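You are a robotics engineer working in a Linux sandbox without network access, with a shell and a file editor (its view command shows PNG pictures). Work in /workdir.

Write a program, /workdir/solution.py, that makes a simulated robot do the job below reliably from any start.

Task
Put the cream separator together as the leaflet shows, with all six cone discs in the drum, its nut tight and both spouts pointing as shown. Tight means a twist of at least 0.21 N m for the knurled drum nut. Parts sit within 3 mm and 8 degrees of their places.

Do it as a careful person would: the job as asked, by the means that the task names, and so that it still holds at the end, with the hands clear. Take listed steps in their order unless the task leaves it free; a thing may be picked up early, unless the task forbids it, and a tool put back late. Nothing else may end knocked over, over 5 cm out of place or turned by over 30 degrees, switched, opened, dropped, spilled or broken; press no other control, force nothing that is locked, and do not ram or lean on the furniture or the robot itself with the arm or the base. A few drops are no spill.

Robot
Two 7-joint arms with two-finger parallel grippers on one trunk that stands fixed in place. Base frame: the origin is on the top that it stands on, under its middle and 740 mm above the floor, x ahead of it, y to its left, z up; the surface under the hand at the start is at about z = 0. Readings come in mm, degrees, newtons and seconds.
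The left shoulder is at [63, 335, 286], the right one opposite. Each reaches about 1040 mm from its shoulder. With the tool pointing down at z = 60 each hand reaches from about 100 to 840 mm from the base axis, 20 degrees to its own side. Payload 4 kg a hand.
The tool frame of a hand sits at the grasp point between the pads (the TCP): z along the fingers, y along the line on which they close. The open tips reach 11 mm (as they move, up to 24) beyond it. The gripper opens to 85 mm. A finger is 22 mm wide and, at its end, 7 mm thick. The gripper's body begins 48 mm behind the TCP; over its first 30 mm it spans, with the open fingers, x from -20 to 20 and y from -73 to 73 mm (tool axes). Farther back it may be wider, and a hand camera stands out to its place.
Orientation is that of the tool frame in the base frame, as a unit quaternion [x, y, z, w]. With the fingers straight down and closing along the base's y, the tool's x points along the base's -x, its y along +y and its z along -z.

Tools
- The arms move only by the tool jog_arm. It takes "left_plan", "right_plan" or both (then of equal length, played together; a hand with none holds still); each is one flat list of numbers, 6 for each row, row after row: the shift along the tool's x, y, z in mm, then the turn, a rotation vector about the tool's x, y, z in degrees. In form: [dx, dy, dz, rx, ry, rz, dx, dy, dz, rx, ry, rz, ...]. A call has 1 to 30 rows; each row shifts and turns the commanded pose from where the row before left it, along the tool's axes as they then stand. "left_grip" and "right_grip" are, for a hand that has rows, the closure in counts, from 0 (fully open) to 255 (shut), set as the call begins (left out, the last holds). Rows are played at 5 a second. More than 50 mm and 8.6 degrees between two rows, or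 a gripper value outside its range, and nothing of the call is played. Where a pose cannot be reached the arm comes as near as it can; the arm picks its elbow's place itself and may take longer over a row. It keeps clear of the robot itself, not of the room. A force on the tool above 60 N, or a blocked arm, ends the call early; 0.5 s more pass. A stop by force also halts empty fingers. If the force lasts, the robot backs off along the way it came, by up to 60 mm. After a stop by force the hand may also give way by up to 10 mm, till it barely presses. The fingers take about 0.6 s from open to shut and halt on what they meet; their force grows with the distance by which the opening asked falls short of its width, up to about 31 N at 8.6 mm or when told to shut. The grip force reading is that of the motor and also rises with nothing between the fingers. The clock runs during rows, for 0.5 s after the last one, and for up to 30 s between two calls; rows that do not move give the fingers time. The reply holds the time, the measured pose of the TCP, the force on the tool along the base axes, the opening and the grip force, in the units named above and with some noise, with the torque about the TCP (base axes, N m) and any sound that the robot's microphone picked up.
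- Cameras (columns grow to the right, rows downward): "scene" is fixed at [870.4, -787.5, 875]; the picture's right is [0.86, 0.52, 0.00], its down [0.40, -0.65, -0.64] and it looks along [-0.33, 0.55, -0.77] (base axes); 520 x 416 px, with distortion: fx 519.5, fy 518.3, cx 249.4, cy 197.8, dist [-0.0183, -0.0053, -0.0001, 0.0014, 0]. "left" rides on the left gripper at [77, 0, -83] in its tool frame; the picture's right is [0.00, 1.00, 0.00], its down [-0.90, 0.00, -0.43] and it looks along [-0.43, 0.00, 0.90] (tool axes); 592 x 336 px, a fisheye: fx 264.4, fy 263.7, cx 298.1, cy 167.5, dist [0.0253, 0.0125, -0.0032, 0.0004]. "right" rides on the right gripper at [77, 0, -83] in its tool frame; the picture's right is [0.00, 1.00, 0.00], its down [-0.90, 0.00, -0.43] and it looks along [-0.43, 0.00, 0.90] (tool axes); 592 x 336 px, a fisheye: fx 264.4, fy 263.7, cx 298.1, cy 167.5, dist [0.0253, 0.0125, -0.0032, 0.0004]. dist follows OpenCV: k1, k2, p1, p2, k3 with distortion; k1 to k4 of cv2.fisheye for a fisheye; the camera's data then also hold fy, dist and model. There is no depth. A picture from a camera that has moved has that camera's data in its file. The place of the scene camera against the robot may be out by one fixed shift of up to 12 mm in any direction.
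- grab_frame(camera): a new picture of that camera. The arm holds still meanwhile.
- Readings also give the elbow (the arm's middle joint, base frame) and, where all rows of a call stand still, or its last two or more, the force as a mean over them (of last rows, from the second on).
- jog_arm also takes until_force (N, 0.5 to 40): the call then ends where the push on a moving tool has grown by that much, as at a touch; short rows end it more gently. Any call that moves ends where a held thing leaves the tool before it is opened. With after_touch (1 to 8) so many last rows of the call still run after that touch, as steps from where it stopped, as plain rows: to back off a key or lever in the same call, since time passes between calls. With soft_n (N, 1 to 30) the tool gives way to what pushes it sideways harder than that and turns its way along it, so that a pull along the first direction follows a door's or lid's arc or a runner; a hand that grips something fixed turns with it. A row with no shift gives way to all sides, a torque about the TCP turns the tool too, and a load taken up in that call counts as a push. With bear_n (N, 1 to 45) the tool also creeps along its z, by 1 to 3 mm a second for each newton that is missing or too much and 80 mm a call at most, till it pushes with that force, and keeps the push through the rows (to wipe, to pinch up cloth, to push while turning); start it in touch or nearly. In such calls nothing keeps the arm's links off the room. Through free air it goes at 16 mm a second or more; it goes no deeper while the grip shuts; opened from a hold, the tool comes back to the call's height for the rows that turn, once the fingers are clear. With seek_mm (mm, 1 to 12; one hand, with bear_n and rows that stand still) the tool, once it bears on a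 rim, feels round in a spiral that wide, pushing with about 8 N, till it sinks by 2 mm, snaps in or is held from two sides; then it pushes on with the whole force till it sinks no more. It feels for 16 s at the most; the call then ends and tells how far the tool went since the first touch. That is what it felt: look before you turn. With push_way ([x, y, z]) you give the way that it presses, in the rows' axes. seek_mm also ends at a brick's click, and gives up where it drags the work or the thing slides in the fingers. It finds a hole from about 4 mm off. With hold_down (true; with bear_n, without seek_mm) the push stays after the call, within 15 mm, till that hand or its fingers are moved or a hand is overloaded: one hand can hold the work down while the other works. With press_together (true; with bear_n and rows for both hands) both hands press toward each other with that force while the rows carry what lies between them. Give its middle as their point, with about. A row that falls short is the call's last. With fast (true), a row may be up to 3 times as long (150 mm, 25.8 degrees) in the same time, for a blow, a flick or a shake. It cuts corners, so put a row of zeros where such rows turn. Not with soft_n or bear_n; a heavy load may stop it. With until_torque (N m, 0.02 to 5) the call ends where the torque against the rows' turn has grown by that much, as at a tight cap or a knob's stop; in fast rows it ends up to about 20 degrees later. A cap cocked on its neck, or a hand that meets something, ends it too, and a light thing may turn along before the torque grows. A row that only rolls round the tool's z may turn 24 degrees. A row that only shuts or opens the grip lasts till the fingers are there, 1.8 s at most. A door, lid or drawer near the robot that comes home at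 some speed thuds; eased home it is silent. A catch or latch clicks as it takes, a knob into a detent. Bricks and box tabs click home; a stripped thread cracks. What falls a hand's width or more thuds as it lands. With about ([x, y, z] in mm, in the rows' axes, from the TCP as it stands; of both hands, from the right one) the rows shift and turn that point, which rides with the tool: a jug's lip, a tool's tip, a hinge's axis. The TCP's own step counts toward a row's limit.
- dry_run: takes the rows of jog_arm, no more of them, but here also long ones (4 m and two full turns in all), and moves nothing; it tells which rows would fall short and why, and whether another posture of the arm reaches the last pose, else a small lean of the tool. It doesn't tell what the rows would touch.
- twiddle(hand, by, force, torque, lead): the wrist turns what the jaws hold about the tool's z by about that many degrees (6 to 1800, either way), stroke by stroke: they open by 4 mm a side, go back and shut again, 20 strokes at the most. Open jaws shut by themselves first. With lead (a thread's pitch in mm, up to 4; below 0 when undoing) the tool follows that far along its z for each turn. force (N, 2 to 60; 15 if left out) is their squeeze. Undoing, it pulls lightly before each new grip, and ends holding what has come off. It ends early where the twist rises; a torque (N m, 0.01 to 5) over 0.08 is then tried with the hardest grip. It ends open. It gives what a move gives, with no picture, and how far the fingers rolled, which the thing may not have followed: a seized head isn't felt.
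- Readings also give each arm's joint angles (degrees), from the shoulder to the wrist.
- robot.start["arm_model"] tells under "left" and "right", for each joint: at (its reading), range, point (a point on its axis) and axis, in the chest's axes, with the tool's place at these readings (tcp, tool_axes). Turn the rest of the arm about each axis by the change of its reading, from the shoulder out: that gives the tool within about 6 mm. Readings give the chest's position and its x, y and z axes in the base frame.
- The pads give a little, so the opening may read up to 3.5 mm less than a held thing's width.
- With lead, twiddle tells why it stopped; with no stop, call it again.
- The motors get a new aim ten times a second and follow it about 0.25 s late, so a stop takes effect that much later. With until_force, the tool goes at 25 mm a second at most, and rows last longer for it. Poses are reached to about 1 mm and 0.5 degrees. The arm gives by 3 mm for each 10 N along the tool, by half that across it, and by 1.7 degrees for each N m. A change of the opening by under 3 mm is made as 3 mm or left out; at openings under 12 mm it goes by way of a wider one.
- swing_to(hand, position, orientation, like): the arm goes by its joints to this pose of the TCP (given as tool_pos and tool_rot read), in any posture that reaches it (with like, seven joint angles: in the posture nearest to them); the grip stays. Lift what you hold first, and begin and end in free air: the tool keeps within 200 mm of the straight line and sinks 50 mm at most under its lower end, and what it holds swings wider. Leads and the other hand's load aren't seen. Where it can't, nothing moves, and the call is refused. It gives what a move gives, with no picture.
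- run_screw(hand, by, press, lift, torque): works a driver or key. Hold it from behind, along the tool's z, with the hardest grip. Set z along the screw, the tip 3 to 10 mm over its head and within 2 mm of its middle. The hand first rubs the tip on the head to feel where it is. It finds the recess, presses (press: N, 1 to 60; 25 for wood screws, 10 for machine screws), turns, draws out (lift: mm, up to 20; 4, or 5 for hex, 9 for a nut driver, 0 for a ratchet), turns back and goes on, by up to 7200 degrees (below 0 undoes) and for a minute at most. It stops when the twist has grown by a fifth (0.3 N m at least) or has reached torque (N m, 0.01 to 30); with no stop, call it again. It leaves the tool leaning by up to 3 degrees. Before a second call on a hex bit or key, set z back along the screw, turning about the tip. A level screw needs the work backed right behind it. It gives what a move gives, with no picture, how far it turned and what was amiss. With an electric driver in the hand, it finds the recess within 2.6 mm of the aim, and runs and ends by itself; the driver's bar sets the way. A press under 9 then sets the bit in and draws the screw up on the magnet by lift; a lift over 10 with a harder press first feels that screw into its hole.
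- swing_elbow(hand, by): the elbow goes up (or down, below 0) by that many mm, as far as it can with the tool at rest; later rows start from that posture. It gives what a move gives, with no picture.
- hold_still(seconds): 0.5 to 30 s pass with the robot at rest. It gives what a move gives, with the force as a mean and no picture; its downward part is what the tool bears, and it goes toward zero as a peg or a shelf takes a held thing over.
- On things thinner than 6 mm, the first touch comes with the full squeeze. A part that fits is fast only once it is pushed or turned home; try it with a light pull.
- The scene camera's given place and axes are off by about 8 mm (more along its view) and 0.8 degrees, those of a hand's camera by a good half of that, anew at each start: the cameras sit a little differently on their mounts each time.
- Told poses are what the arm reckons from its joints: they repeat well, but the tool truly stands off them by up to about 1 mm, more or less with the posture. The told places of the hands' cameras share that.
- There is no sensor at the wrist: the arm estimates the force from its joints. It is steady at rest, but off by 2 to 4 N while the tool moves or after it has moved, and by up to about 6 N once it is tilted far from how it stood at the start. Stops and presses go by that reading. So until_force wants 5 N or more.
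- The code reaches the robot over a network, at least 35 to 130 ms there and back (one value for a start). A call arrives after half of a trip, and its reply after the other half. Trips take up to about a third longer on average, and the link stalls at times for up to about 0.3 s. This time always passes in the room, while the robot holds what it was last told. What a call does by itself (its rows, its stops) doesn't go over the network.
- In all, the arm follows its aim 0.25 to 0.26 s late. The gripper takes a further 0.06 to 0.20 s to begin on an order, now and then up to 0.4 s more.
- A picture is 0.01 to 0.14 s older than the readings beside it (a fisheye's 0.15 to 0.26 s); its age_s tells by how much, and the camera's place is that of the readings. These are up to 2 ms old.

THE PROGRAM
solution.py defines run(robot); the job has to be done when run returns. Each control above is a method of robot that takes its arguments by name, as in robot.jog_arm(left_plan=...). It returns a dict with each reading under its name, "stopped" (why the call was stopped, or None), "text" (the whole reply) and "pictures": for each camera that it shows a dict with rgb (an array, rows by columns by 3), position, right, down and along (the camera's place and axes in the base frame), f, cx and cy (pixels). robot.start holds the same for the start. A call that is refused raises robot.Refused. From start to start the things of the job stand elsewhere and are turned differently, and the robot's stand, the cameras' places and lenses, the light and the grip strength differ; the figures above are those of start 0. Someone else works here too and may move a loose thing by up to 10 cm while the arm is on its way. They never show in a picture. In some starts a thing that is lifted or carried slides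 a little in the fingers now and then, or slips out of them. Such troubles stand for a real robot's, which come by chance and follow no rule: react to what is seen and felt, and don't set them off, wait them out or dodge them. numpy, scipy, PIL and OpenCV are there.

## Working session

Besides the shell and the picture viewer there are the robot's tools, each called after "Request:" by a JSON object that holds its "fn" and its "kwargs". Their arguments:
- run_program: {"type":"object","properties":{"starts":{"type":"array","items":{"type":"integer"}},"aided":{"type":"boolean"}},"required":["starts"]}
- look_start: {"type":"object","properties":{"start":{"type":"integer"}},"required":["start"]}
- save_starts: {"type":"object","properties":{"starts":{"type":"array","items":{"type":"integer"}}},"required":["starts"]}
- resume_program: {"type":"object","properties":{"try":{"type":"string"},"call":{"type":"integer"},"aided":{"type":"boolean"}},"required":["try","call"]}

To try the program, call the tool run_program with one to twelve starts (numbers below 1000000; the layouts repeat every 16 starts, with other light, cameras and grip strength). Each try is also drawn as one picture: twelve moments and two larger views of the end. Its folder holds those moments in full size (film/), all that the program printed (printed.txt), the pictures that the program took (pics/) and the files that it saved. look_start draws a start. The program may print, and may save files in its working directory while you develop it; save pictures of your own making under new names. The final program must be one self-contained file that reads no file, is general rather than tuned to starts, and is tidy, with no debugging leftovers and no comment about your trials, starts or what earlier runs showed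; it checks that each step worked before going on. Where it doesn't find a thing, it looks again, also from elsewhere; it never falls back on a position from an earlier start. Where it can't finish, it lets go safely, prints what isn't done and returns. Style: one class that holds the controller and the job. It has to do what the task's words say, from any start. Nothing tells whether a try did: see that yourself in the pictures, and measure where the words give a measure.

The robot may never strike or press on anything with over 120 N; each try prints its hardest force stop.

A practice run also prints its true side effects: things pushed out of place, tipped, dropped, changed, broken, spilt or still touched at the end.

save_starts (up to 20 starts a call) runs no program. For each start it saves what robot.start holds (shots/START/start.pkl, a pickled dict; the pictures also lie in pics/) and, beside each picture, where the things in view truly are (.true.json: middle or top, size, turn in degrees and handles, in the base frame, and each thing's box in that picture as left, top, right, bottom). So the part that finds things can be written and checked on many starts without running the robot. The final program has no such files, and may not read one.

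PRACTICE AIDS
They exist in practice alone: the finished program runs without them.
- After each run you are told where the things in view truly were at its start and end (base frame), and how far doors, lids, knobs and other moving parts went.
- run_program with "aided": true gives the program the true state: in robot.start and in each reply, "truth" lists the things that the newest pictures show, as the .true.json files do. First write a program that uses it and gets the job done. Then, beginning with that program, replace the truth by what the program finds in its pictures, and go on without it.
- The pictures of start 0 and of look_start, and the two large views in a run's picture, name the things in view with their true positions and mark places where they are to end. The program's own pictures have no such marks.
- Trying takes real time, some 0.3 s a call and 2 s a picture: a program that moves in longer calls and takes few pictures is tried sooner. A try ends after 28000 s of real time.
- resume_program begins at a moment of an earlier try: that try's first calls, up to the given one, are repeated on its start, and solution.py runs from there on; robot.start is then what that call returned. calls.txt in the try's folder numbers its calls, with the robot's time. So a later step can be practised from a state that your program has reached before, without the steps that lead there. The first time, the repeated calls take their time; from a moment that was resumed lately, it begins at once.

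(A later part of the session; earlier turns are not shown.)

Request:
{"fn": "run_program", "kwargs": {"starts": [186,190,191,192,193,194,195,196,197,198,199,204]}}

```text
start 186: the program ran to its end; ended at 164 s after 73 calls; force stops 0; side effects: none; picture: runs/059_start186/film.png
truly, at the start (base frame, mm): separator stand middle [520.0, -75.0, 62.0], turned 90.0 degrees; crank middle [429.0, 168.0, 21.0], turned 84.0 degrees; drum bottom middle [512.0, -469.0, 42.0], turned 102.0 degrees; sealing ring middle [502.0, -312.0, 24.0], turned 89.0 degrees; cone disc middle [661.0, -400.0, 29.0], turned 89.0 degrees; cone disc middle [662.0, -315.0, 29.0], turned 89.0 degrees; cone disc middle [664.0, -230.0, 29.0], turned 89.0 degrees; cone disc middle [581.0, -399.0, 29.0], turned 89.0 degrees; cone disc middle [582.0, -314.0, 29.0], turned 89.0 degrees; cone disc middle [584.0, -229.0, 29.0], turned 89.0 degrees; drum hood middle [676.0, -90.0, 25.0], turned 121.0 degrees; skim milk spout middle [640.0, 174.0, 44.0], turned 34.0 degrees; cream spout middle [536.0, 190.0, 31.0], turned 134.0 degrees; float chamber middle [621.0, 381.0, 31.0], turned 175.0 degrees; float middle [597.0, -486.0, 14.0], turned 27.0 degrees; milk tank middle [467.0, 393.0, 53.0], turned -117.0 degrees
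truly, at the end (base frame, mm): separator stand middle [520.0, -75.0, 62.0], turned 90.0 degrees; crank middle [521.0, -2.0, 47.0], turned 90.0 degrees; drum bottom middle [520.0, -86.0, 154.0], turned 96.0 degrees; sealing ring middle [502.0, -312.0, 24.0], turned 89.0 degrees; cone disc middle [661.0, -400.0, 29.0], turned 89.0 degrees; cone disc middle [662.0, -315.0, 29.0], turned 89.0 degrees; cone disc middle [664.0, -230.0, 29.0], turned 89.0 degrees; cone disc middle [581.0, -399.0, 29.0], turned 89.0 degrees; cone disc middle [582.0, -314.0, 29.0], turned 89.0 degrees; cone disc middle [584.0, -229.0, 29.0], turned 89.0 degrees; drum hood middle [676.0, -90.0, 25.0], turned 121.0 degrees; skim milk spout middle [640.0, 174.0, 44.0], turned 34.0 degrees; cream spout middle [536.0, 190.0, 31.0], turned 134.0 degrees; float chamber middle [621.0, 381.0, 31.0], turned 175.0 degrees; float middle [597.0, -486.0, 14.0], turned 27.0 degrees; milk tank middle [467.0, 393.0, 53.0], turned -117.0 degrees
plain
2 fitted; finished ; t 163.5 []

start 190: the program ran to its end; ended at 877 s after 686 calls; force stops 0; side effects: none; picture: runs/059_start190/film.png
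truly, at the start (base frame, mm): separator stand middle [518.0, -127.0, 62.0], turned 96.0 degrees; crank middle [435.0, 108.0, 21.0], turned 83.0 degrees; drum bottom middle [626.0, -534.0, 42.0], turned -5.0 degrees; sealing ring middle [502.0, -350.0, 24.0], turned 89.0 degrees; cone disc middle [661.0, -436.0, 29.0], turned 89.0 degrees; cone disc middle [662.0, -351.0, 29.0], turned 89.0 degrees; cone disc middle [663.0, -266.0, 29.0], turned 89.0 degrees; cone disc middle [581.0, -436.0, 29.0], turned 89.0 degrees; cone disc middle [582.0, -351.0, 29.0], turned 89.0 degrees; cone disc middle [583.0, -266.0, 29.0], turned 89.0 degrees; drum hood middle [655.0, -55.0, 25.0], turned 144.0 degrees; skim milk spout middle [646.0, 112.0, 44.0], turned 33.0 degrees; cream spout middle [543.0, 130.0, 31.0], turned 133.0 degrees; float chamber middle [627.0, 319.0, 31.0], turned -99.0 degrees; float middle [437.0, -549.0, 14.0], turned -179.0 degrees; milk tank middle [446.0, 362.0, 51.0], turned -58.0 degrees
truly, at the end (base frame, mm): separator stand middle [514.0, -124.0, 62.0], turned 95.0 degrees; crank middle [358.0, -93.0, 11.0], turned 133.0 degrees; drum bottom middle [626.0, -534.0, 42.0], turned -5.0 degrees; sealing ring middle [502.0, -350.0, 24.0], turned 89.0 degrees; cone disc middle [661.0, -436.0, 29.0], turned 89.0 degrees; cone disc middle [662.0, -351.0, 29.0], turned 89.0 degrees; cone disc middle [663.0, -266.0, 29.0], turned 89.0 degrees; cone disc middle [581.0, -436.0, 29.0], turned 89.0 degrees; cone disc middle [582.0, -351.0, 29.0], turned 89.0 degrees; cone disc middle [583.0, -266.0, 29.0], turned 89.0 degrees; drum hood middle [655.0, -55.0, 25.0], turned 144.0 degrees; skim milk spout middle [646.0, 112.0, 44.0], turned 33.0 degrees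; cream spout middle [543.0, 130.0, 31.0], turned 133.0 degrees; float chamber middle [627.0, 319.0, 31.0], turned -99.0 degrees; float middle [437.0, -549.0, 14.0], turned -179.0 degrees; milk tank middle [446.0, 362.0, 51.0], turned -58.0 degrees
surprise
0 fitted; finished ; t 877.1 ['crank does not go home.', 'crank does not go home.', 'crank does not go home.', 'crank does not go home.', 'crank does not go home.', 'crank does not go home.', 'crank does not go home.', 'crank does not go home.', 'crank does not go home.', 'crank does not go home.', 'crank does not go home.', 'crank does not go home.', 'crank does not go home.', 'crank does not go home.', ' step failed too often.']

start 191: the program ran to its end; ended at 210 s after 110 calls; force stops 0; side effects: none; picture: runs/059_start191/film.png
truly, at the start (base frame, mm): separator stand middle [530.0, -76.0, 62.0], turned 91.0 degrees; crank middle [441.0, 132.0, 21.0], turned 91.0 degrees; drum bottom middle [681.0, -448.0, 42.0], turned -178.0 degrees; sealing ring middle [509.0, -300.0, 24.0], turned 93.0 degrees; cone disc middle [673.0, -377.0, 29.0], turned 93.0 degrees; cone disc middle [669.0, -292.0, 29.0], turned 93.0 degrees; cone disc middle [665.0, -207.0, 29.0], turned 93.0 degrees; cone disc middle [593.0, -381.0, 29.0], turned 93.0 degrees; cone disc middle [589.0, -296.0, 29.0], turned 93.0 degrees; cone disc middle [585.0, -211.0, 29.0], turned 93.0 degrees; drum hood middle [505.0, -215.0, 35.0], turned 93.0 degrees; skim milk spout middle [650.0, 165.0, 44.0], turned 41.0 degrees; cream spout middle [545.0, 169.0, 31.0], turned 141.0 degrees; float chamber middle [650.0, 352.0, 31.0], turned 23.0 degrees; float middle [357.0, 18.0, 14.0], turned -101.0 degrees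; milk tank middle [487.0, 412.0, 48.0], turned -103.0 degrees
truly, at the end (base frame, mm): separator stand middle [530.0, -76.0, 62.0], turned 91.0 degrees; crank middle [529.0, -4.0, 47.0], turned 91.0 degrees; drum bottom middle [530.0, -88.0, 154.0], turned -95.0 degrees; sealing ring middle [509.0, -300.0, 24.0], turned 93.0 degrees; cone disc middle [673.0, -377.0, 29.0], turned 93.0 degrees; cone disc middle [669.0, -292.0, 29.0], turned 93.0 degrees; cone disc middle [665.0, -207.0, 29.0], turned 93.0 degrees; cone disc middle [593.0, -381.0, 29.0], turned 93.0 degrees; cone disc middle [589.0, -296.0, 29.0], turned 93.0 degrees; cone disc middle [585.0, -211.0, 29.0], turned 93.0 degrees; drum hood middle [505.0, -215.0, 35.0], turned 93.0 degrees; skim milk spout middle [650.0, 165.0, 44.0], turned 41.0 degrees; cream spout middle [545.0, 169.0, 31.0], turned 141.0 degrees; float chamber middle [650.0, 352.0, 31.0], turned 23.0 degrees; float middle [357.0, 18.0, 14.0], turned -101.0 degrees; milk tank middle [487.0, 412.0, 48.0], turned -103.0 degrees
surprise
2 fitted; finished ; t 210.3 []

start 192: the program ran to its end; ended at 195 s after 96 calls; force stops 0; side effects: none; picture: runs/059_start192/film.png
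truly, at the start (base frame, mm): separator stand middle [526.0, -179.0, 62.0], turned 91.0 degrees; crank middle [452.0, 44.0, 21.0], turned 87.0 degrees; drum bottom middle [411.0, -549.0, 42.0], turned 146.0 degrees; sealing ring middle [500.0, -405.0, 24.0], turned 91.0 degrees; cone disc middle [661.0, -488.0, 29.0], turned 91.0 degrees; cone disc middle [660.0, -403.0, 29.0], turned 91.0 degrees; cone disc middle [659.0, -318.0, 29.0], turned 91.0 degrees; cone disc middle [581.0, -489.0, 29.0], turned 91.0 degrees; cone disc middle [580.0, -404.0, 29.0], turned 91.0 degrees; cone disc middle [579.0, -319.0, 29.0], turned 91.0 degrees; drum hood middle [676.0, -172.0, 25.0], turned 36.0 degrees; skim milk spout middle [662.0, 62.0, 44.0], turned 37.0 degrees; cream spout middle [558.0, 73.0, 31.0], turned 137.0 degrees; float chamber middle [665.0, 268.0, 31.0], turned 156.0 degrees; float middle [494.0, -491.0, 24.0], turned 74.0 degrees; milk tank middle [460.0, 302.0, 51.0], turned -130.0 degrees
truly, at the end (base frame, mm): separator stand middle [527.0, -177.0, 62.0], turned 93.0 degrees; crank middle [525.0, -105.0, 47.0], turned 93.0 degrees; drum bottom middle [528.0, -189.0, 154.0], turned -87.0 degrees; sealing ring middle [500.0, -405.0, 24.0], turned 91.0 degrees; cone disc middle [661.0, -488.0, 29.0], turned 91.0 degrees; cone disc middle [660.0, -403.0, 29.0], turned 91.0 degrees; cone disc middle [659.0, -318.0, 29.0], turned 91.0 degrees; cone disc middle [581.0, -489.0, 29.0], turned 91.0 degrees; cone disc middle [580.0, -404.0, 29.0], turned 91.0 degrees; cone disc middle [579.0, -319.0, 29.0], turned 91.0 degrees; drum hood middle [676.0, -172.0, 25.0], turned 36.0 degrees; skim milk spout middle [662.0, 62.0, 44.0], turned 37.0 degrees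; cream spout middle [558.0, 73.0, 31.0], turned 137.0 degrees; float chamber middle [665.0, 268.0, 31.0], turned 156.0 degrees; float middle [494.0, -491.0, 24.0], turned 74.0 degrees; milk tank middle [460.0, 302.0, 51.0], turned -130.0 degrees
surprise
2 fitted; finished ; t 194.9 []

start 193: the program ran to its end; ended at 195 s after 80 calls; force stops 0; side effects: none; picture: runs/059_start193/film.png
truly, at the start (base frame, mm): separator stand middle [550.0, -74.0, 62.0], turned 89.0 degrees; crank middle [422.0, 150.0, 21.0], turned 90.0 degrees; drum bottom middle [558.0, -480.0, 42.0], turned -127.0 degrees; sealing ring middle [523.0, -315.0, 24.0], turned 90.0 degrees; cone disc middle [683.0, -401.0, 29.0], turned 90.0 degrees; cone disc middle [683.0, -316.0, 29.0], turned 90.0 degrees; cone disc middle [684.0, -231.0, 29.0], turned 90.0 degrees; cone disc middle [603.0, -400.0, 29.0], turned 90.0 degrees; cone disc middle [603.0, -315.0, 29.0], turned 90.0 degrees; cone disc middle [604.0, -230.0, 29.0], turned 90.0 degrees; drum hood middle [696.0, -22.0, 25.0], turned 45.0 degrees; skim milk spout middle [631.0, 178.0, 44.0], turned 40.0 degrees; cream spout middle [526.0, 184.0, 31.0], turned 140.0 degrees; float chamber middle [601.0, 351.0, 31.0], turned -105.0 degrees; float middle [415.0, -364.0, 24.0], turned -144.0 degrees; milk tank middle [367.0, 368.0, 50.0], turned 2.0 degrees
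truly, at the end (base frame, mm): separator stand middle [550.0, -67.0, 62.0], turned 88.0 degrees; crank middle [553.0, 5.0, 47.0], turned 88.0 degrees; drum bottom middle [550.0, -78.0, 154.0], turned -84.0 degrees; sealing ring middle [523.0, -315.0, 24.0], turned 90.0 degrees; cone disc middle [683.0, -401.0, 29.0], turned 90.0 degrees; cone disc middle [683.0, -316.0, 29.0], turned 90.0 degrees; cone disc middle [684.0, -231.0, 29.0], turned 90.0 degrees; cone disc middle [603.0, -400.0, 29.0], turned 90.0 degrees; cone disc middle [603.0, -315.0, 29.0], turned 90.0 degrees; cone disc middle [604.0, -230.0, 29.0], turned 90.0 degrees; drum hood middle [696.0, -22.0, 25.0], turned 45.0 degrees; skim milk spout middle [631.0, 178.0, 44.0], turned 40.0 degrees; cream spout middle [526.0, 184.0, 31.0], turned 140.0 degrees; float chamber middle [601.0, 351.0, 31.0], turned -105.0 degrees; float middle [415.0, -364.0, 24.0], turned -144.0 degrees; milk tank middle [367.0, 368.0, 50.0], turned 2.0 degrees
surprise
2 fitted; finished ; t 195.3 []

start 194: the program ran to its end; ended at 218 s after 99 calls; force stops 0; side effects: none; picture: runs/059_start194/film.png
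truly, at the start (base frame, mm): separator stand middle [520.0, -175.0, 62.0], turned 90.0 degrees; crank middle [421.0, 56.0, 21.0], turned 80.0 degrees; drum bottom middle [496.0, -570.0, 44.0], turned -130.0 degrees; sealing ring middle [505.0, -420.0, 24.0], turned 90.0 degrees; cone disc middle [665.0, -505.0, 29.0], turned 90.0 degrees; cone disc middle [665.0, -420.0, 29.0], turned 90.0 degrees; cone disc middle [665.0, -335.0, 29.0], turned 90.0 degrees; cone disc middle [585.0, -505.0, 29.0], turned 90.0 degrees; cone disc middle [585.0, -420.0, 29.0], turned 90.0 degrees; cone disc middle [585.0, -335.0, 29.0], turned 90.0 degrees; drum hood middle [422.0, -446.0, 35.0], turned 23.0 degrees; skim milk spout middle [632.0, 48.0, 44.0], turned 30.0 degrees; cream spout middle [529.0, 72.0, 31.0], turned 130.0 degrees; float chamber middle [700.0, 283.0, 27.0], turned 91.0 degrees; float middle [588.0, -604.0, 14.0], turned 74.0 degrees; milk tank middle [483.0, 271.0, 53.0], turned 172.0 degrees
truly, at the end (base frame, mm): separator stand middle [519.0, -174.0, 62.0], turned 89.0 degrees; crank middle [520.0, -101.0, 47.0], turned 89.0 degrees; drum bottom middle [519.0, -185.0, 154.0], turned -88.0 degrees; sealing ring middle [505.0, -420.0, 24.0], turned 90.0 degrees; cone disc middle [665.0, -505.0, 29.0], turned 90.0 degrees; cone disc middle [665.0, -420.0, 29.0], turned 90.0 degrees; cone disc middle [665.0, -335.0, 29.0], turned 90.0 degrees; cone disc middle [585.0, -505.0, 29.0], turned 90.0 degrees; cone disc middle [585.0, -420.0, 29.0], turned 90.0 degrees; cone disc middle [585.0, -335.0, 29.0], turned 90.0 degrees; drum hood middle [422.0, -446.0, 35.0], turned 23.0 degrees; skim milk spout middle [632.0, 48.0, 44.0], turned 30.0 degrees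; cream spout middle [529.0, 72.0, 31.0], turned 130.0 degrees; float chamber middle [700.0, 283.0, 27.0], turned 91.0 degrees; float middle [588.0, -604.0, 14.0], turned 74.0 degrees; milk tank middle [483.0, 271.0, 53.0], turned 172.0 degrees
surprise
2 fitted; finished ; t 217.8 []

start 195: the program ran to its end; ended at 227 s after 110 calls; force stops 0; side effects: none; picture: runs/059_start195/film.png
truly, at the start (base frame, mm): separator stand middle [510.0, -180.0, 62.0], turned 89.0 degrees; crank middle [442.0, 52.0, 21.0], turned 101.0 degrees; drum bottom middle [668.0, -244.0, 42.0], turned -31.0 degrees; sealing ring middle [520.0, -403.0, 24.0], turned 88.0 degrees; cone disc middle [677.0, -494.0, 29.0], turned 88.0 degrees; cone disc middle [680.0, -409.0, 29.0], turned 88.0 degrees; cone disc middle [683.0, -324.0, 29.0], turned 88.0 degrees; cone disc middle [597.0, -491.0, 29.0], turned 88.0 degrees; cone disc middle [600.0, -406.0, 29.0], turned 88.0 degrees; cone disc middle [603.0, -321.0, 29.0], turned 88.0 degrees; drum hood middle [523.0, -318.0, 35.0], turned 88.0 degrees; skim milk spout middle [643.0, 117.0, 44.0], turned 51.0 degrees; cream spout middle [538.0, 104.0, 31.0], turned 151.0 degrees; float chamber middle [607.0, 360.0, 27.0], turned 111.0 degrees; float middle [523.0, -599.0, 14.0], turned 124.0 degrees; milk tank middle [430.0, 218.0, 53.0], turned 101.0 degrees
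truly, at the end (base frame, mm): separator stand middle [460.0, -182.0, 62.0], turned 90.0 degrees; crank middle [461.0, -109.0, 47.0], turned 90.0 degrees; drum bottom middle [460.0, -193.0, 154.0], turned -96.0 degrees; sealing ring middle [520.0, -403.0, 24.0], turned 88.0 degrees; cone disc middle [677.0, -494.0, 29.0], turned 88.0 degrees; cone disc middle [680.0, -409.0, 29.0], turned 88.0 degrees; cone disc middle [683.0, -324.0, 29.0], turned 88.0 degrees; cone disc middle [597.0, -491.0, 29.0], turned 88.0 degrees; cone disc middle [600.0, -406.0, 29.0], turned 88.0 degrees; cone disc middle [603.0, -321.0, 29.0], turned 88.0 degrees; drum hood middle [523.0, -318.0, 35.0], turned 88.0 degrees; skim milk spout middle [643.0, 117.0, 44.0], turned 51.0 degrees; cream spout middle [538.0, 104.0, 31.0], turned 151.0 degrees; float chamber middle [607.0, 360.0, 27.0], turned 111.0 degrees; float middle [523.0, -599.0, 14.0], turned 124.0 degrees; milk tank middle [430.0, 218.0, 53.0], turned 101.0 degrees
leave
2 fitted; finished ; t 227.0 ['crank needed another grip.']

start 196: the program ran to its end; ended at 175 s after 82 calls; force stops 0; side effects: none; picture: runs/059_start196/film.png
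truly, at the start (base frame, mm): separator stand middle [520.0, -75.0, 62.0], turned 90.0 degrees; crank middle [423.0, 149.0, 21.0], turned 88.0 degrees; drum bottom middle [471.0, -413.0, 52.0], turned 47.0 degrees; sealing ring middle [515.0, -321.0, 24.0], turned 90.0 degrees; cone disc middle [676.0, -406.0, 29.0], turned 90.0 degrees; cone disc middle [675.0, -321.0, 29.0], turned 90.0 degrees; cone disc middle [675.0, -236.0, 29.0], turned 90.0 degrees; cone disc middle [596.0, -406.0, 29.0], turned 90.0 degrees; cone disc middle [595.0, -321.0, 29.0], turned 90.0 degrees; cone disc middle [595.0, -236.0, 29.0], turned 90.0 degrees; drum hood middle [673.0, -75.0, 25.0], turned 31.0 degrees; skim milk spout middle [632.0, 171.0, 44.0], turned 38.0 degrees; cream spout middle [527.0, 180.0, 31.0], turned 138.0 degrees; float chamber middle [653.0, 369.0, 31.0], turned -144.0 degrees; float middle [410.0, -288.0, 24.0], turned 84.0 degrees; milk tank middle [446.0, 314.0, 53.0], turned 88.0 degrees
truly, at the end (base frame, mm): separator stand middle [519.0, -69.0, 62.0], turned 88.0 degrees; crank middle [522.0, 4.0, 47.0], turned 88.0 degrees; drum bottom middle [519.0, -80.0, 154.0], turned 91.0 degrees; sealing ring middle [515.0, -321.0, 24.0], turned 90.0 degrees; cone disc middle [676.0, -406.0, 29.0], turned 90.0 degrees; cone disc middle [675.0, -321.0, 29.0], turned 90.0 degrees; cone disc middle [675.0, -236.0, 29.0], turned 90.0 degrees; cone disc middle [596.0, -406.0, 29.0], turned 90.0 degrees; cone disc middle [595.0, -321.0, 29.0], turned 90.0 degrees; cone disc middle [595.0, -236.0, 29.0], turned 90.0 degrees; drum hood middle [673.0, -75.0, 25.0], turned 31.0 degrees; skim milk spout middle [632.0, 171.0, 44.0], turned 38.0 degrees; cream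 spout middle [527.0, 180.0, 31.0], turned 138.0 degrees; float chamber middle [653.0, 369.0, 31.0], turned -144.0 degrees; float middle [410.0, -288.0, 24.0], turned 84.0 degrees; milk tank middle [446.0, 314.0, 53.0], turned 88.0 degrees
surprise
2 fitted; finished ; t 175.0 []

start 197: the program ran to its end; ended at 185 s after 87 calls; force stops 0; side effects: none; picture: runs/059_start197/film.png
truly, at the start (base frame, mm): separator stand middle [509.0, -79.0, 62.0], turned 93.0 degrees; crank middle [431.0, 137.0, 21.0], turned 92.0 degrees; drum bottom middle [401.0, -429.0, 52.0], turned 8.0 degrees; sealing ring middle [505.0, -320.0, 24.0], turned 90.0 degrees; cone disc middle [665.0, -405.0, 29.0], turned 90.0 degrees; cone disc middle [665.0, -320.0, 29.0], turned 90.0 degrees; cone disc middle [665.0, -235.0, 29.0], turned 90.0 degrees; cone disc middle [585.0, -405.0, 29.0], turned 90.0 degrees; cone disc middle [585.0, -320.0, 29.0], turned 90.0 degrees; cone disc middle [585.0, -235.0, 29.0], turned 90.0 degrees; drum hood middle [690.0, -108.0, 25.0], turned 127.0 degrees; skim milk spout middle [638.0, 173.0, 44.0], turned 42.0 degrees; cream spout middle [533.0, 175.0, 31.0], turned 142.0 degrees; float chamber middle [632.0, 433.0, 26.0], turned 9.0 degrees; float middle [498.0, -436.0, 24.0], turned 54.0 degrees; milk tank middle [491.0, 398.0, 51.0], turned 5.0 degrees
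truly, at the end (base frame, mm): separator stand middle [509.0, -76.0, 62.0], turned 93.0 degrees; crank middle [506.0, -3.0, 47.0], turned 93.0 degrees; drum bottom middle [510.0, -87.0, 154.0], turned 92.0 degrees; sealing ring middle [505.0, -320.0, 24.0], turned 90.0 degrees; cone disc middle [665.0, -405.0, 29.0], turned 90.0 degrees; cone disc middle [665.0, -320.0, 29.0], turned 90.0 degrees; cone disc middle [665.0, -235.0, 29.0], turned 90.0 degrees; cone disc middle [585.0, -405.0, 29.0], turned 90.0 degrees; cone disc middle [585.0, -320.0, 29.0], turned 90.0 degrees; cone disc middle [585.0, -235.0, 29.0], turned 90.0 degrees; drum hood middle [690.0, -108.0, 25.0], turned 127.0 degrees; skim milk spout middle [638.0, 173.0, 44.0], turned 42.0 degrees; cream spout middle [533.0, 175.0, 31.0], turned 142.0 degrees; float chamber middle [632.0, 433.0, 26.0], turned 9.0 degrees; float middle [498.0, -436.0, 24.0], turned 54.0 degrees; milk tank middle [491.0, 398.0, 51.0], turned 5.0 degrees
surprise
2 fitted; finished ; t 184.9 []

start 198: the program ran to its end; ended at 195 s after 90 calls; force stops 0; side effects: none; picture: runs/059_start198/film.png
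truly, at the start (base frame, mm): separator stand middle [523.0, -171.0, 62.0], turned 81.0 degrees; crank middle [425.0, 33.0, 21.0], turned 92.0 degrees; drum bottom middle [484.0, -522.0, 52.0], turned -19.0 degrees; sealing ring middle [508.0, -421.0, 24.0], turned 91.0 degrees; cone disc middle [670.0, -502.0, 29.0], turned 91.0 degrees; cone disc middle [668.0, -417.0, 29.0], turned 91.0 degrees; cone disc middle [666.0, -332.0, 29.0], turned 91.0 degrees; cone disc middle [590.0, -504.0, 29.0], turned 91.0 degrees; cone disc middle [588.0, -419.0, 29.0], turned 91.0 degrees; cone disc middle [586.0, -334.0, 29.0], turned 91.0 degrees; drum hood middle [561.0, -638.0, 25.0], turned 35.0 degrees; skim milk spout middle [632.0, 70.0, 44.0], turned 42.0 degrees; cream spout middle [527.0, 71.0, 31.0], turned 142.0 degrees; float chamber middle [647.0, 316.0, 27.0], turned 11.0 degrees; float middle [388.0, -141.0, 14.0], turned 142.0 degrees; milk tank middle [396.0, 271.0, 53.0], turned -57.0 degrees
truly, at the end (base frame, mm): separator stand middle [504.0, -170.0, 62.0], turned 82.0 degrees; crank middle [514.0, -97.0, 47.0], turned 82.0 degrees; drum bottom middle [503.0, -180.0, 154.0], turned 77.0 degrees; sealing ring middle [508.0, -421.0, 24.0], turned 91.0 degrees; cone disc middle [670.0, -502.0, 29.0], turned 91.0 degrees; cone disc middle [668.0, -417.0, 29.0], turned 91.0 degrees; cone disc middle [666.0, -332.0, 29.0], turned 91.0 degrees; cone disc middle [590.0, -504.0, 29.0], turned 91.0 degrees; cone disc middle [588.0, -419.0, 29.0], turned 91.0 degrees; cone disc middle [586.0, -334.0, 29.0], turned 91.0 degrees; drum hood middle [561.0, -638.0, 25.0], turned 35.0 degrees; skim milk spout middle [632.0, 70.0, 44.0], turned 42.0 degrees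; cream spout middle [527.0, 71.0, 31.0], turned 142.0 degrees; float chamber middle [647.0, 316.0, 27.0], turned 11.0 degrees; float middle [361.0, -133.0, 14.0], turned 148.0 degrees; milk tank middle [396.0, 271.0, 53.0], turned -57.0 degrees
leave
2 fitted; finished ; t 195.1 []

start 199: the program ran to its end; ended at 164 s after 73 calls; force stops 0; side effects: none; picture: runs/059_start199/film.png
truly, at the start (base frame, mm): separator stand middle [520.0, -76.0, 62.0], turned 104.0 degrees; crank middle [442.0, 171.0, 21.0], turned 88.0 degrees; drum bottom middle [569.0, -479.0, 42.0], turned 50.0 degrees; sealing ring middle [507.0, -311.0, 24.0], turned 87.0 degrees; cone disc middle [662.0, -406.0, 29.0], turned 87.0 degrees; cone disc middle [667.0, -321.0, 29.0], turned 87.0 degrees; cone disc middle [672.0, -236.0, 29.0], turned 87.0 degrees; cone disc middle [582.0, -401.0, 29.0], turned 87.0 degrees; cone disc middle [587.0, -316.0, 29.0], turned 87.0 degrees; cone disc middle [592.0, -231.0, 29.0], turned 87.0 degrees; drum hood middle [356.0, 37.0, 25.0], turned 137.0 degrees; skim milk spout middle [652.0, 190.0, 44.0], turned 38.0 degrees; cream spout middle [547.0, 201.0, 31.0], turned 138.0 degrees; float chamber middle [654.0, 438.0, 27.0], turned 12.0 degrees; float middle [397.0, -291.0, 24.0], turned -55.0 degrees; milk tank middle [478.0, 401.0, 53.0], turned 86.0 degrees
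truly, at the end (base frame, mm): separator stand middle [518.0, -71.0, 62.0], turned 102.0 degrees; crank middle [502.0, 0.0, 47.0], turned 103.0 degrees; drum bottom middle [520.0, -82.0, 154.0], turned 94.0 degrees; sealing ring middle [507.0, -311.0, 24.0], turned 87.0 degrees; cone disc middle [662.0, -406.0, 29.0], turned 87.0 degrees; cone disc middle [667.0, -321.0, 29.0], turned 87.0 degrees; cone disc middle [672.0, -236.0, 29.0], turned 87.0 degrees; cone disc middle [582.0, -401.0, 29.0], turned 87.0 degrees; cone disc middle [587.0, -316.0, 29.0], turned 87.0 degrees; cone disc middle [592.0, -231.0, 29.0], turned 87.0 degrees; drum hood middle [356.0, 37.0, 25.0], turned 137.0 degrees; skim milk spout middle [652.0, 190.0, 44.0], turned 38.0 degrees; cream spout middle [547.0, 201.0, 31.0], turned 138.0 degrees; float chamber middle [654.0, 438.0, 27.0], turned 12.0 degrees; float middle [397.0, -291.0, 24.0], turned -55.0 degrees; milk tank middle [478.0, 401.0, 53.0], turned 86.0 degrees
surprise
2 fitted; finished ; t 163.8 []

start 204: the program ran to its end; ended at 348 s after 179 calls; force stops 0; side effects: none; picture: runs/059_start204/film.png
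truly, at the start (base frame, mm): separator stand middle [529.0, 26.0, 62.0], turned 86.0 degrees; crank middle [430.0, 251.0, 21.0], turned 90.0 degrees; drum bottom middle [574.0, -398.0, 42.0], turned -52.0 degrees; sealing ring middle [505.0, -220.0, 24.0], turned 90.0 degrees; cone disc middle [665.0, -305.0, 29.0], turned 90.0 degrees; cone disc middle [665.0, -220.0, 29.0], turned 90.0 degrees; cone disc middle [665.0, -135.0, 29.0], turned 90.0 degrees; cone disc middle [585.0, -305.0, 29.0], turned 90.0 degrees; cone disc middle [585.0, -220.0, 29.0], turned 90.0 degrees; cone disc middle [585.0, -135.0, 29.0], turned 90.0 degrees; drum hood middle [364.0, 94.0, 25.0], turned 24.0 degrees; skim milk spout middle [639.0, 279.0, 44.0], turned 40.0 degrees; cream spout middle [534.0, 285.0, 31.0], turned 140.0 degrees; float chamber middle [680.0, 491.0, 28.0], turned -143.0 degrees; float middle [455.0, -382.0, 14.0], turned 14.0 degrees; milk tank middle [477.0, 480.0, 53.0], turned 8.0 degrees
truly, at the end (base frame, mm): separator stand middle [510.0, 19.0, 62.0], turned 86.0 degrees; crank middle [514.0, 92.0, 47.0], turned 86.0 degrees; drum bottom middle [509.0, 8.0, 154.0], turned -10.0 degrees; sealing ring middle [505.0, -220.0, 24.0], turned 90.0 degrees; cone disc middle [665.0, -305.0, 29.0], turned 90.0 degrees; cone disc middle [665.0, -220.0, 29.0], turned 90.0 degrees; cone disc middle [665.0, -135.0, 29.0], turned 90.0 degrees; cone disc middle [585.0, -305.0, 29.0], turned 90.0 degrees; cone disc middle [585.0, -220.0, 29.0], turned 90.0 degrees; cone disc middle [585.0, -135.0, 29.0], turned 90.0 degrees; drum hood middle [358.0, 59.0, 25.0], turned 16.0 degrees; skim milk spout middle [639.0, 279.0, 44.0], turned 40.0 degrees; cream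 spout middle [534.0, 285.0, 31.0], turned 140.0 degrees; float chamber middle [680.0, 491.0, 28.0], turned -143.0 degrees; float middle [455.0, -382.0, 14.0], turned 14.0 degrees; milk tank middle [477.0, 480.0, 53.0], turned 8.0 degrees
leave
2 fitted; finished ; t 348.1 ['crank needed another grip.', 'crank needed another grip.', 'fingers met something on their way to the cran', 'fingers met something on their way to the cran', 'crank needed another grip.']
```

```bash
cd /workdir/runs; sed -n '/== snap.*survey/,$p' 059_start190/log.txt | head -90 | cut -c1-200
```

```text
== snap 30 t=67.0 cpu=48 survey
  INJECT surprise [12.15 74.51  0.  ]
  stand 0.58 d [-0.1 -0.   0. ] drift [0. 0.] yaw 96.1 []
  push short -0.0 off [ 0.1  0.4 -0. ] F [-1.1, -0.1, -1.0] n 34
  shut 8.0
   ![36] stopped in row 14 (left hand): touch
  stand 0.53 d [  2.9 -33.  -10.9] drift [-2.1 -0.9] yaw 93.7 []
  slid [-3.66 -1.58 -0.03] -2.356241182259879
== snap 40 t=117.3 cpu=49 injected
-- 0 crank
  plan left merit 52.8 wide 26 grip 7.9/21 lean 90 [439.3  94.7  42.7] z[-26.7   2.9] yaw -6.2
  fit crank 0.86 [457.8  71.   20.7] z[ 6.3 57. ] yaw 173.7
  moved 1.0  loc p0042_l_crank []
  push short -0.4 off [ 0.4 -0.3 -0.4] F [0.9, 2.3, -0.5] n 44
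  shut 8.0
  picked l pos [438.5, 95.1, 74.6] open 8.0 40.2 q [26, 52, 1, 75, -9, 79, -14] elb 1 n 46
  room [0. 0. 0.]
  held 0.48 d [0.4 0.1 0.1] [-0.  -0.2  0. ] open 8.0 p0049_l_crank [] [509.2 -41.2 195.6]
  stand 0.38 d [-1.2  0.6 -1.3] drift [-0.7  0.4] yaw 96.1 []
  push short -0.0 off [ 1.6 -1.6 -0. ] F [0.7, -0.7, -0.2] n 50
  held 0.55 d [-0.  -0.5  0.4] [3.1 1.  0.9] open 8.0 p0051_l_crank [] [509.8 -41.4  72.9]
  stand 0.49 d [-0.8  0.7  1. ] drift [-0.9  0.6] yaw 95.5 []
  held 0.60 d [-0.2  0.   0.1] [-0.1 -0.6  0.8] open 8.0 p0054_l_crank [] [509.  -47.8  74.6]
  stand 0.53 d [0.5 0.4 0.2] drift [-0.3  0.6] yaw 94.9 []
   ![56] stopped in row 9 (left hand): touch
  push short 7.1 off [-0.   7.1  0.2] F [0.0, -0.8, 1.8] n 56
   ![57] stopped in row 2 (left hand): touch
  push short 7.2 off [-0.8  7.2  0. ] F [-0.5, -0.2, 1.0] n 57
  room [0. 0. 0.]
  held 0.60 d [-0.1  0.2  0.1] [-0.1 -0.6  0.6] open 8.0 p0059_l_crank [] [508.9 -46.3  73.9]
  stand 0.57 d [ 0.8 -0.3  0.3] drift [0.3 0.2] yaw 94.5 []
   ![61] stopped in row 9 (left hand): touch
  push short 13.3 off [-1.2 13.3 -0.3] F [-0.1, 0.0, -1.1] n 61
  room [0. 0. 0.]
  held 0.59 d [-0.  -0.   0.1] [-0.2 -0.4  0.1] open 8.0 p0063_l_crank [] [510.5 -47.4  74.7]
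  stand 0.56 d [-1.1  0.1 -0.5] drift [-0.5  0.2] yaw 94.3 []
   ![66] stopped in row 4 (left hand): touch
  push short 31.6 off [-2.  31.6 -0.7] F [-1.1, 1.9, 0.7] n 66
  room [0. 0. 0.]
  held 0.59 d [ 0.  -0.2 -0.2] [-0.1  0.3 -0.2] open 8.0 p0068_l_crank [] [509.9 -47.1  73.9]
  stand 0.59 d [ 0.3 -0.2  0.2] drift [-0.1 -0. ] yaw 94.2 []
   ![70] stopped in row 9 (left hand): touch
  push short 12.4 off [-0.7 12.4 -0.9] F [2.5, -0.1, -1.5] n 70
  room [0. 0. 0.]
  held 0.59 d [0.  0.2 0.1] [ 0.  -0.2  0.2] open 8.0 p0072_l_crank [] [509.  -47.3  76.2]
  stand 0.58 d [ 0.   0.1 -0. ] drift [-0.   0.1] yaw 94.2 []
   ![75] stopped in row 4 (left hand): touch
  push short 32.3 off [-2.7 32.2 -0.8] F [0.5, 0.6, 0.1] n 75
  room [0. 0. 0.]
  held 0.60 d [-0.  -0.2 -0.1] [-0.1  0.1 -0.1] open 8.0 p0077_l_crank [] [510.3 -47.3  76.5]
  stand 0.57 d [-0.4 -0.1 -0. ] drift [-0.3 -0. ] yaw 94.2 []
   ![80] stopped in row 8 (left hand): touch
  push short 16.0 off [-0.5 16.   0.6] F [0.2, 1.6, 1.0] n 80
  room [0. 0. 0.]
  held 0.59 d [0.  0.  0.1] [ 0. -0.  0.] open 8.0 p0082_l_crank [] [507.8 -47.8  73. ]
  stand 0.57 d [0.3 0.2 0.2] drift [0.  0.1] yaw 94.2 []
   ![84] stopped in row 4 (left hand): touch
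  push short 34.5 off [-1.9 34.5 -0.3] F [-1.1, 0.3, -0.7] n 84
  room [0. 0. 0.]
  held 0.60 d [-0.  -0.1 -0.1] [-0.1  0.2 -0.1] open 8.0 p0086_l_crank [] [512.1 -47.2  74.5]
  stand 0.59 d [ 0.1  0.  -0.1] drift [0.1 0.1] yaw 94.3 []
   ![88] stopped in row 9 (left hand): touch
  push short 11.2 off [ 0.7 11.4 -0.5] F [1.5, -0.4, 2.6] n 88
   ![89] stopped in row 3 (left hand): touch
  push short 9.6 off [-1.3  9.5  0.1] F [2.3, -0.7, 0.9] n 89
  room [0. 0. 0.]
  held 0.60 d [-0.1  0.3  0.2] [ 0.  -0.7  0.3] open 8.0 p0091_l_crank [] [505.9 -46.9  74.9]
  stand 0.58 d [-0.2 -0.  -0.1] drift [-0.1  0. ] yaw 94.4 []
   ![94] stopped in row 4 (left hand): touch
  push short 31.5 off [-2.3 31.4  0.6] F [0.1, 1.3, -0.1] n 94
  room [0. 0. 0.]
  held 0.59 d [ 0.2 -0.2 -0.1] [-0.   0.2 -0.2] open 8.0 p0096_l_crank [] [509.1 -46.7  71.8]
  stand 0.60 d [0. 0. 0.] drift [-0.  0.] yaw 94.4 []
   ![99] stopped in row 4 (left hand): touch
  push short 32.1 off [-2.2 32.1 -2.4] F [-1.2, -1.0, -2.6] n 99
Trying again: the crank does not go home.
  trouble l pos [487.0, -27.8, 56.2] open 8.0 41.4 q [62, 58, -7, 114, 108, 66, -173] elb -1 n 100
    []
== snap 100 t=196.6 cpu=57 trouble
  unfold l pos [468.7, 451.7, 298.9] open 8.0 40.5 q [-48, 22, -46, 86, 16, 77, 1] elb -15 n 101
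  unfolded l pos [469.9, 451.1, 300.6] open 8.0 40.2 q [-33, 18, -23, 86, 7, 76, 9] elb -5 n 102
-- 0 crank
  room [0. 0. 0.]
  held 0.61 d [ 0.1  0.  -0.1] [0.  0.1 0. ] open 8.0 p0104_l_crank [] [510.3 -39.6 195.3]
  stand 0.43 d [-0.1  0.5  0. ] drift [-0.1  0.3] yaw 85.7 []
  push short -0.2 off [-0.7 -0.5 -0.2] F [1.7, 1.2, 1.5] n 105
  held 0.59 d [-0.1  0.   0.1] [0. 0. 0.] open 8.0 p0106_l_crank [] [524.1 -39.   74.2]
  stand 0.61 d [ 0.1 -0.6 -0.1] drift [-0.  -0.2] yaw 94.3 []
  held 0.60 d [-0.  0. -0.] [ 0.  0. -0.] open 8.0 p0108_l_crank [] [510.6 -47.   74. ]
  stand 0.58 d [0.3 0.4 0.1] drift [0.2 0.1] yaw 94.4 []
```

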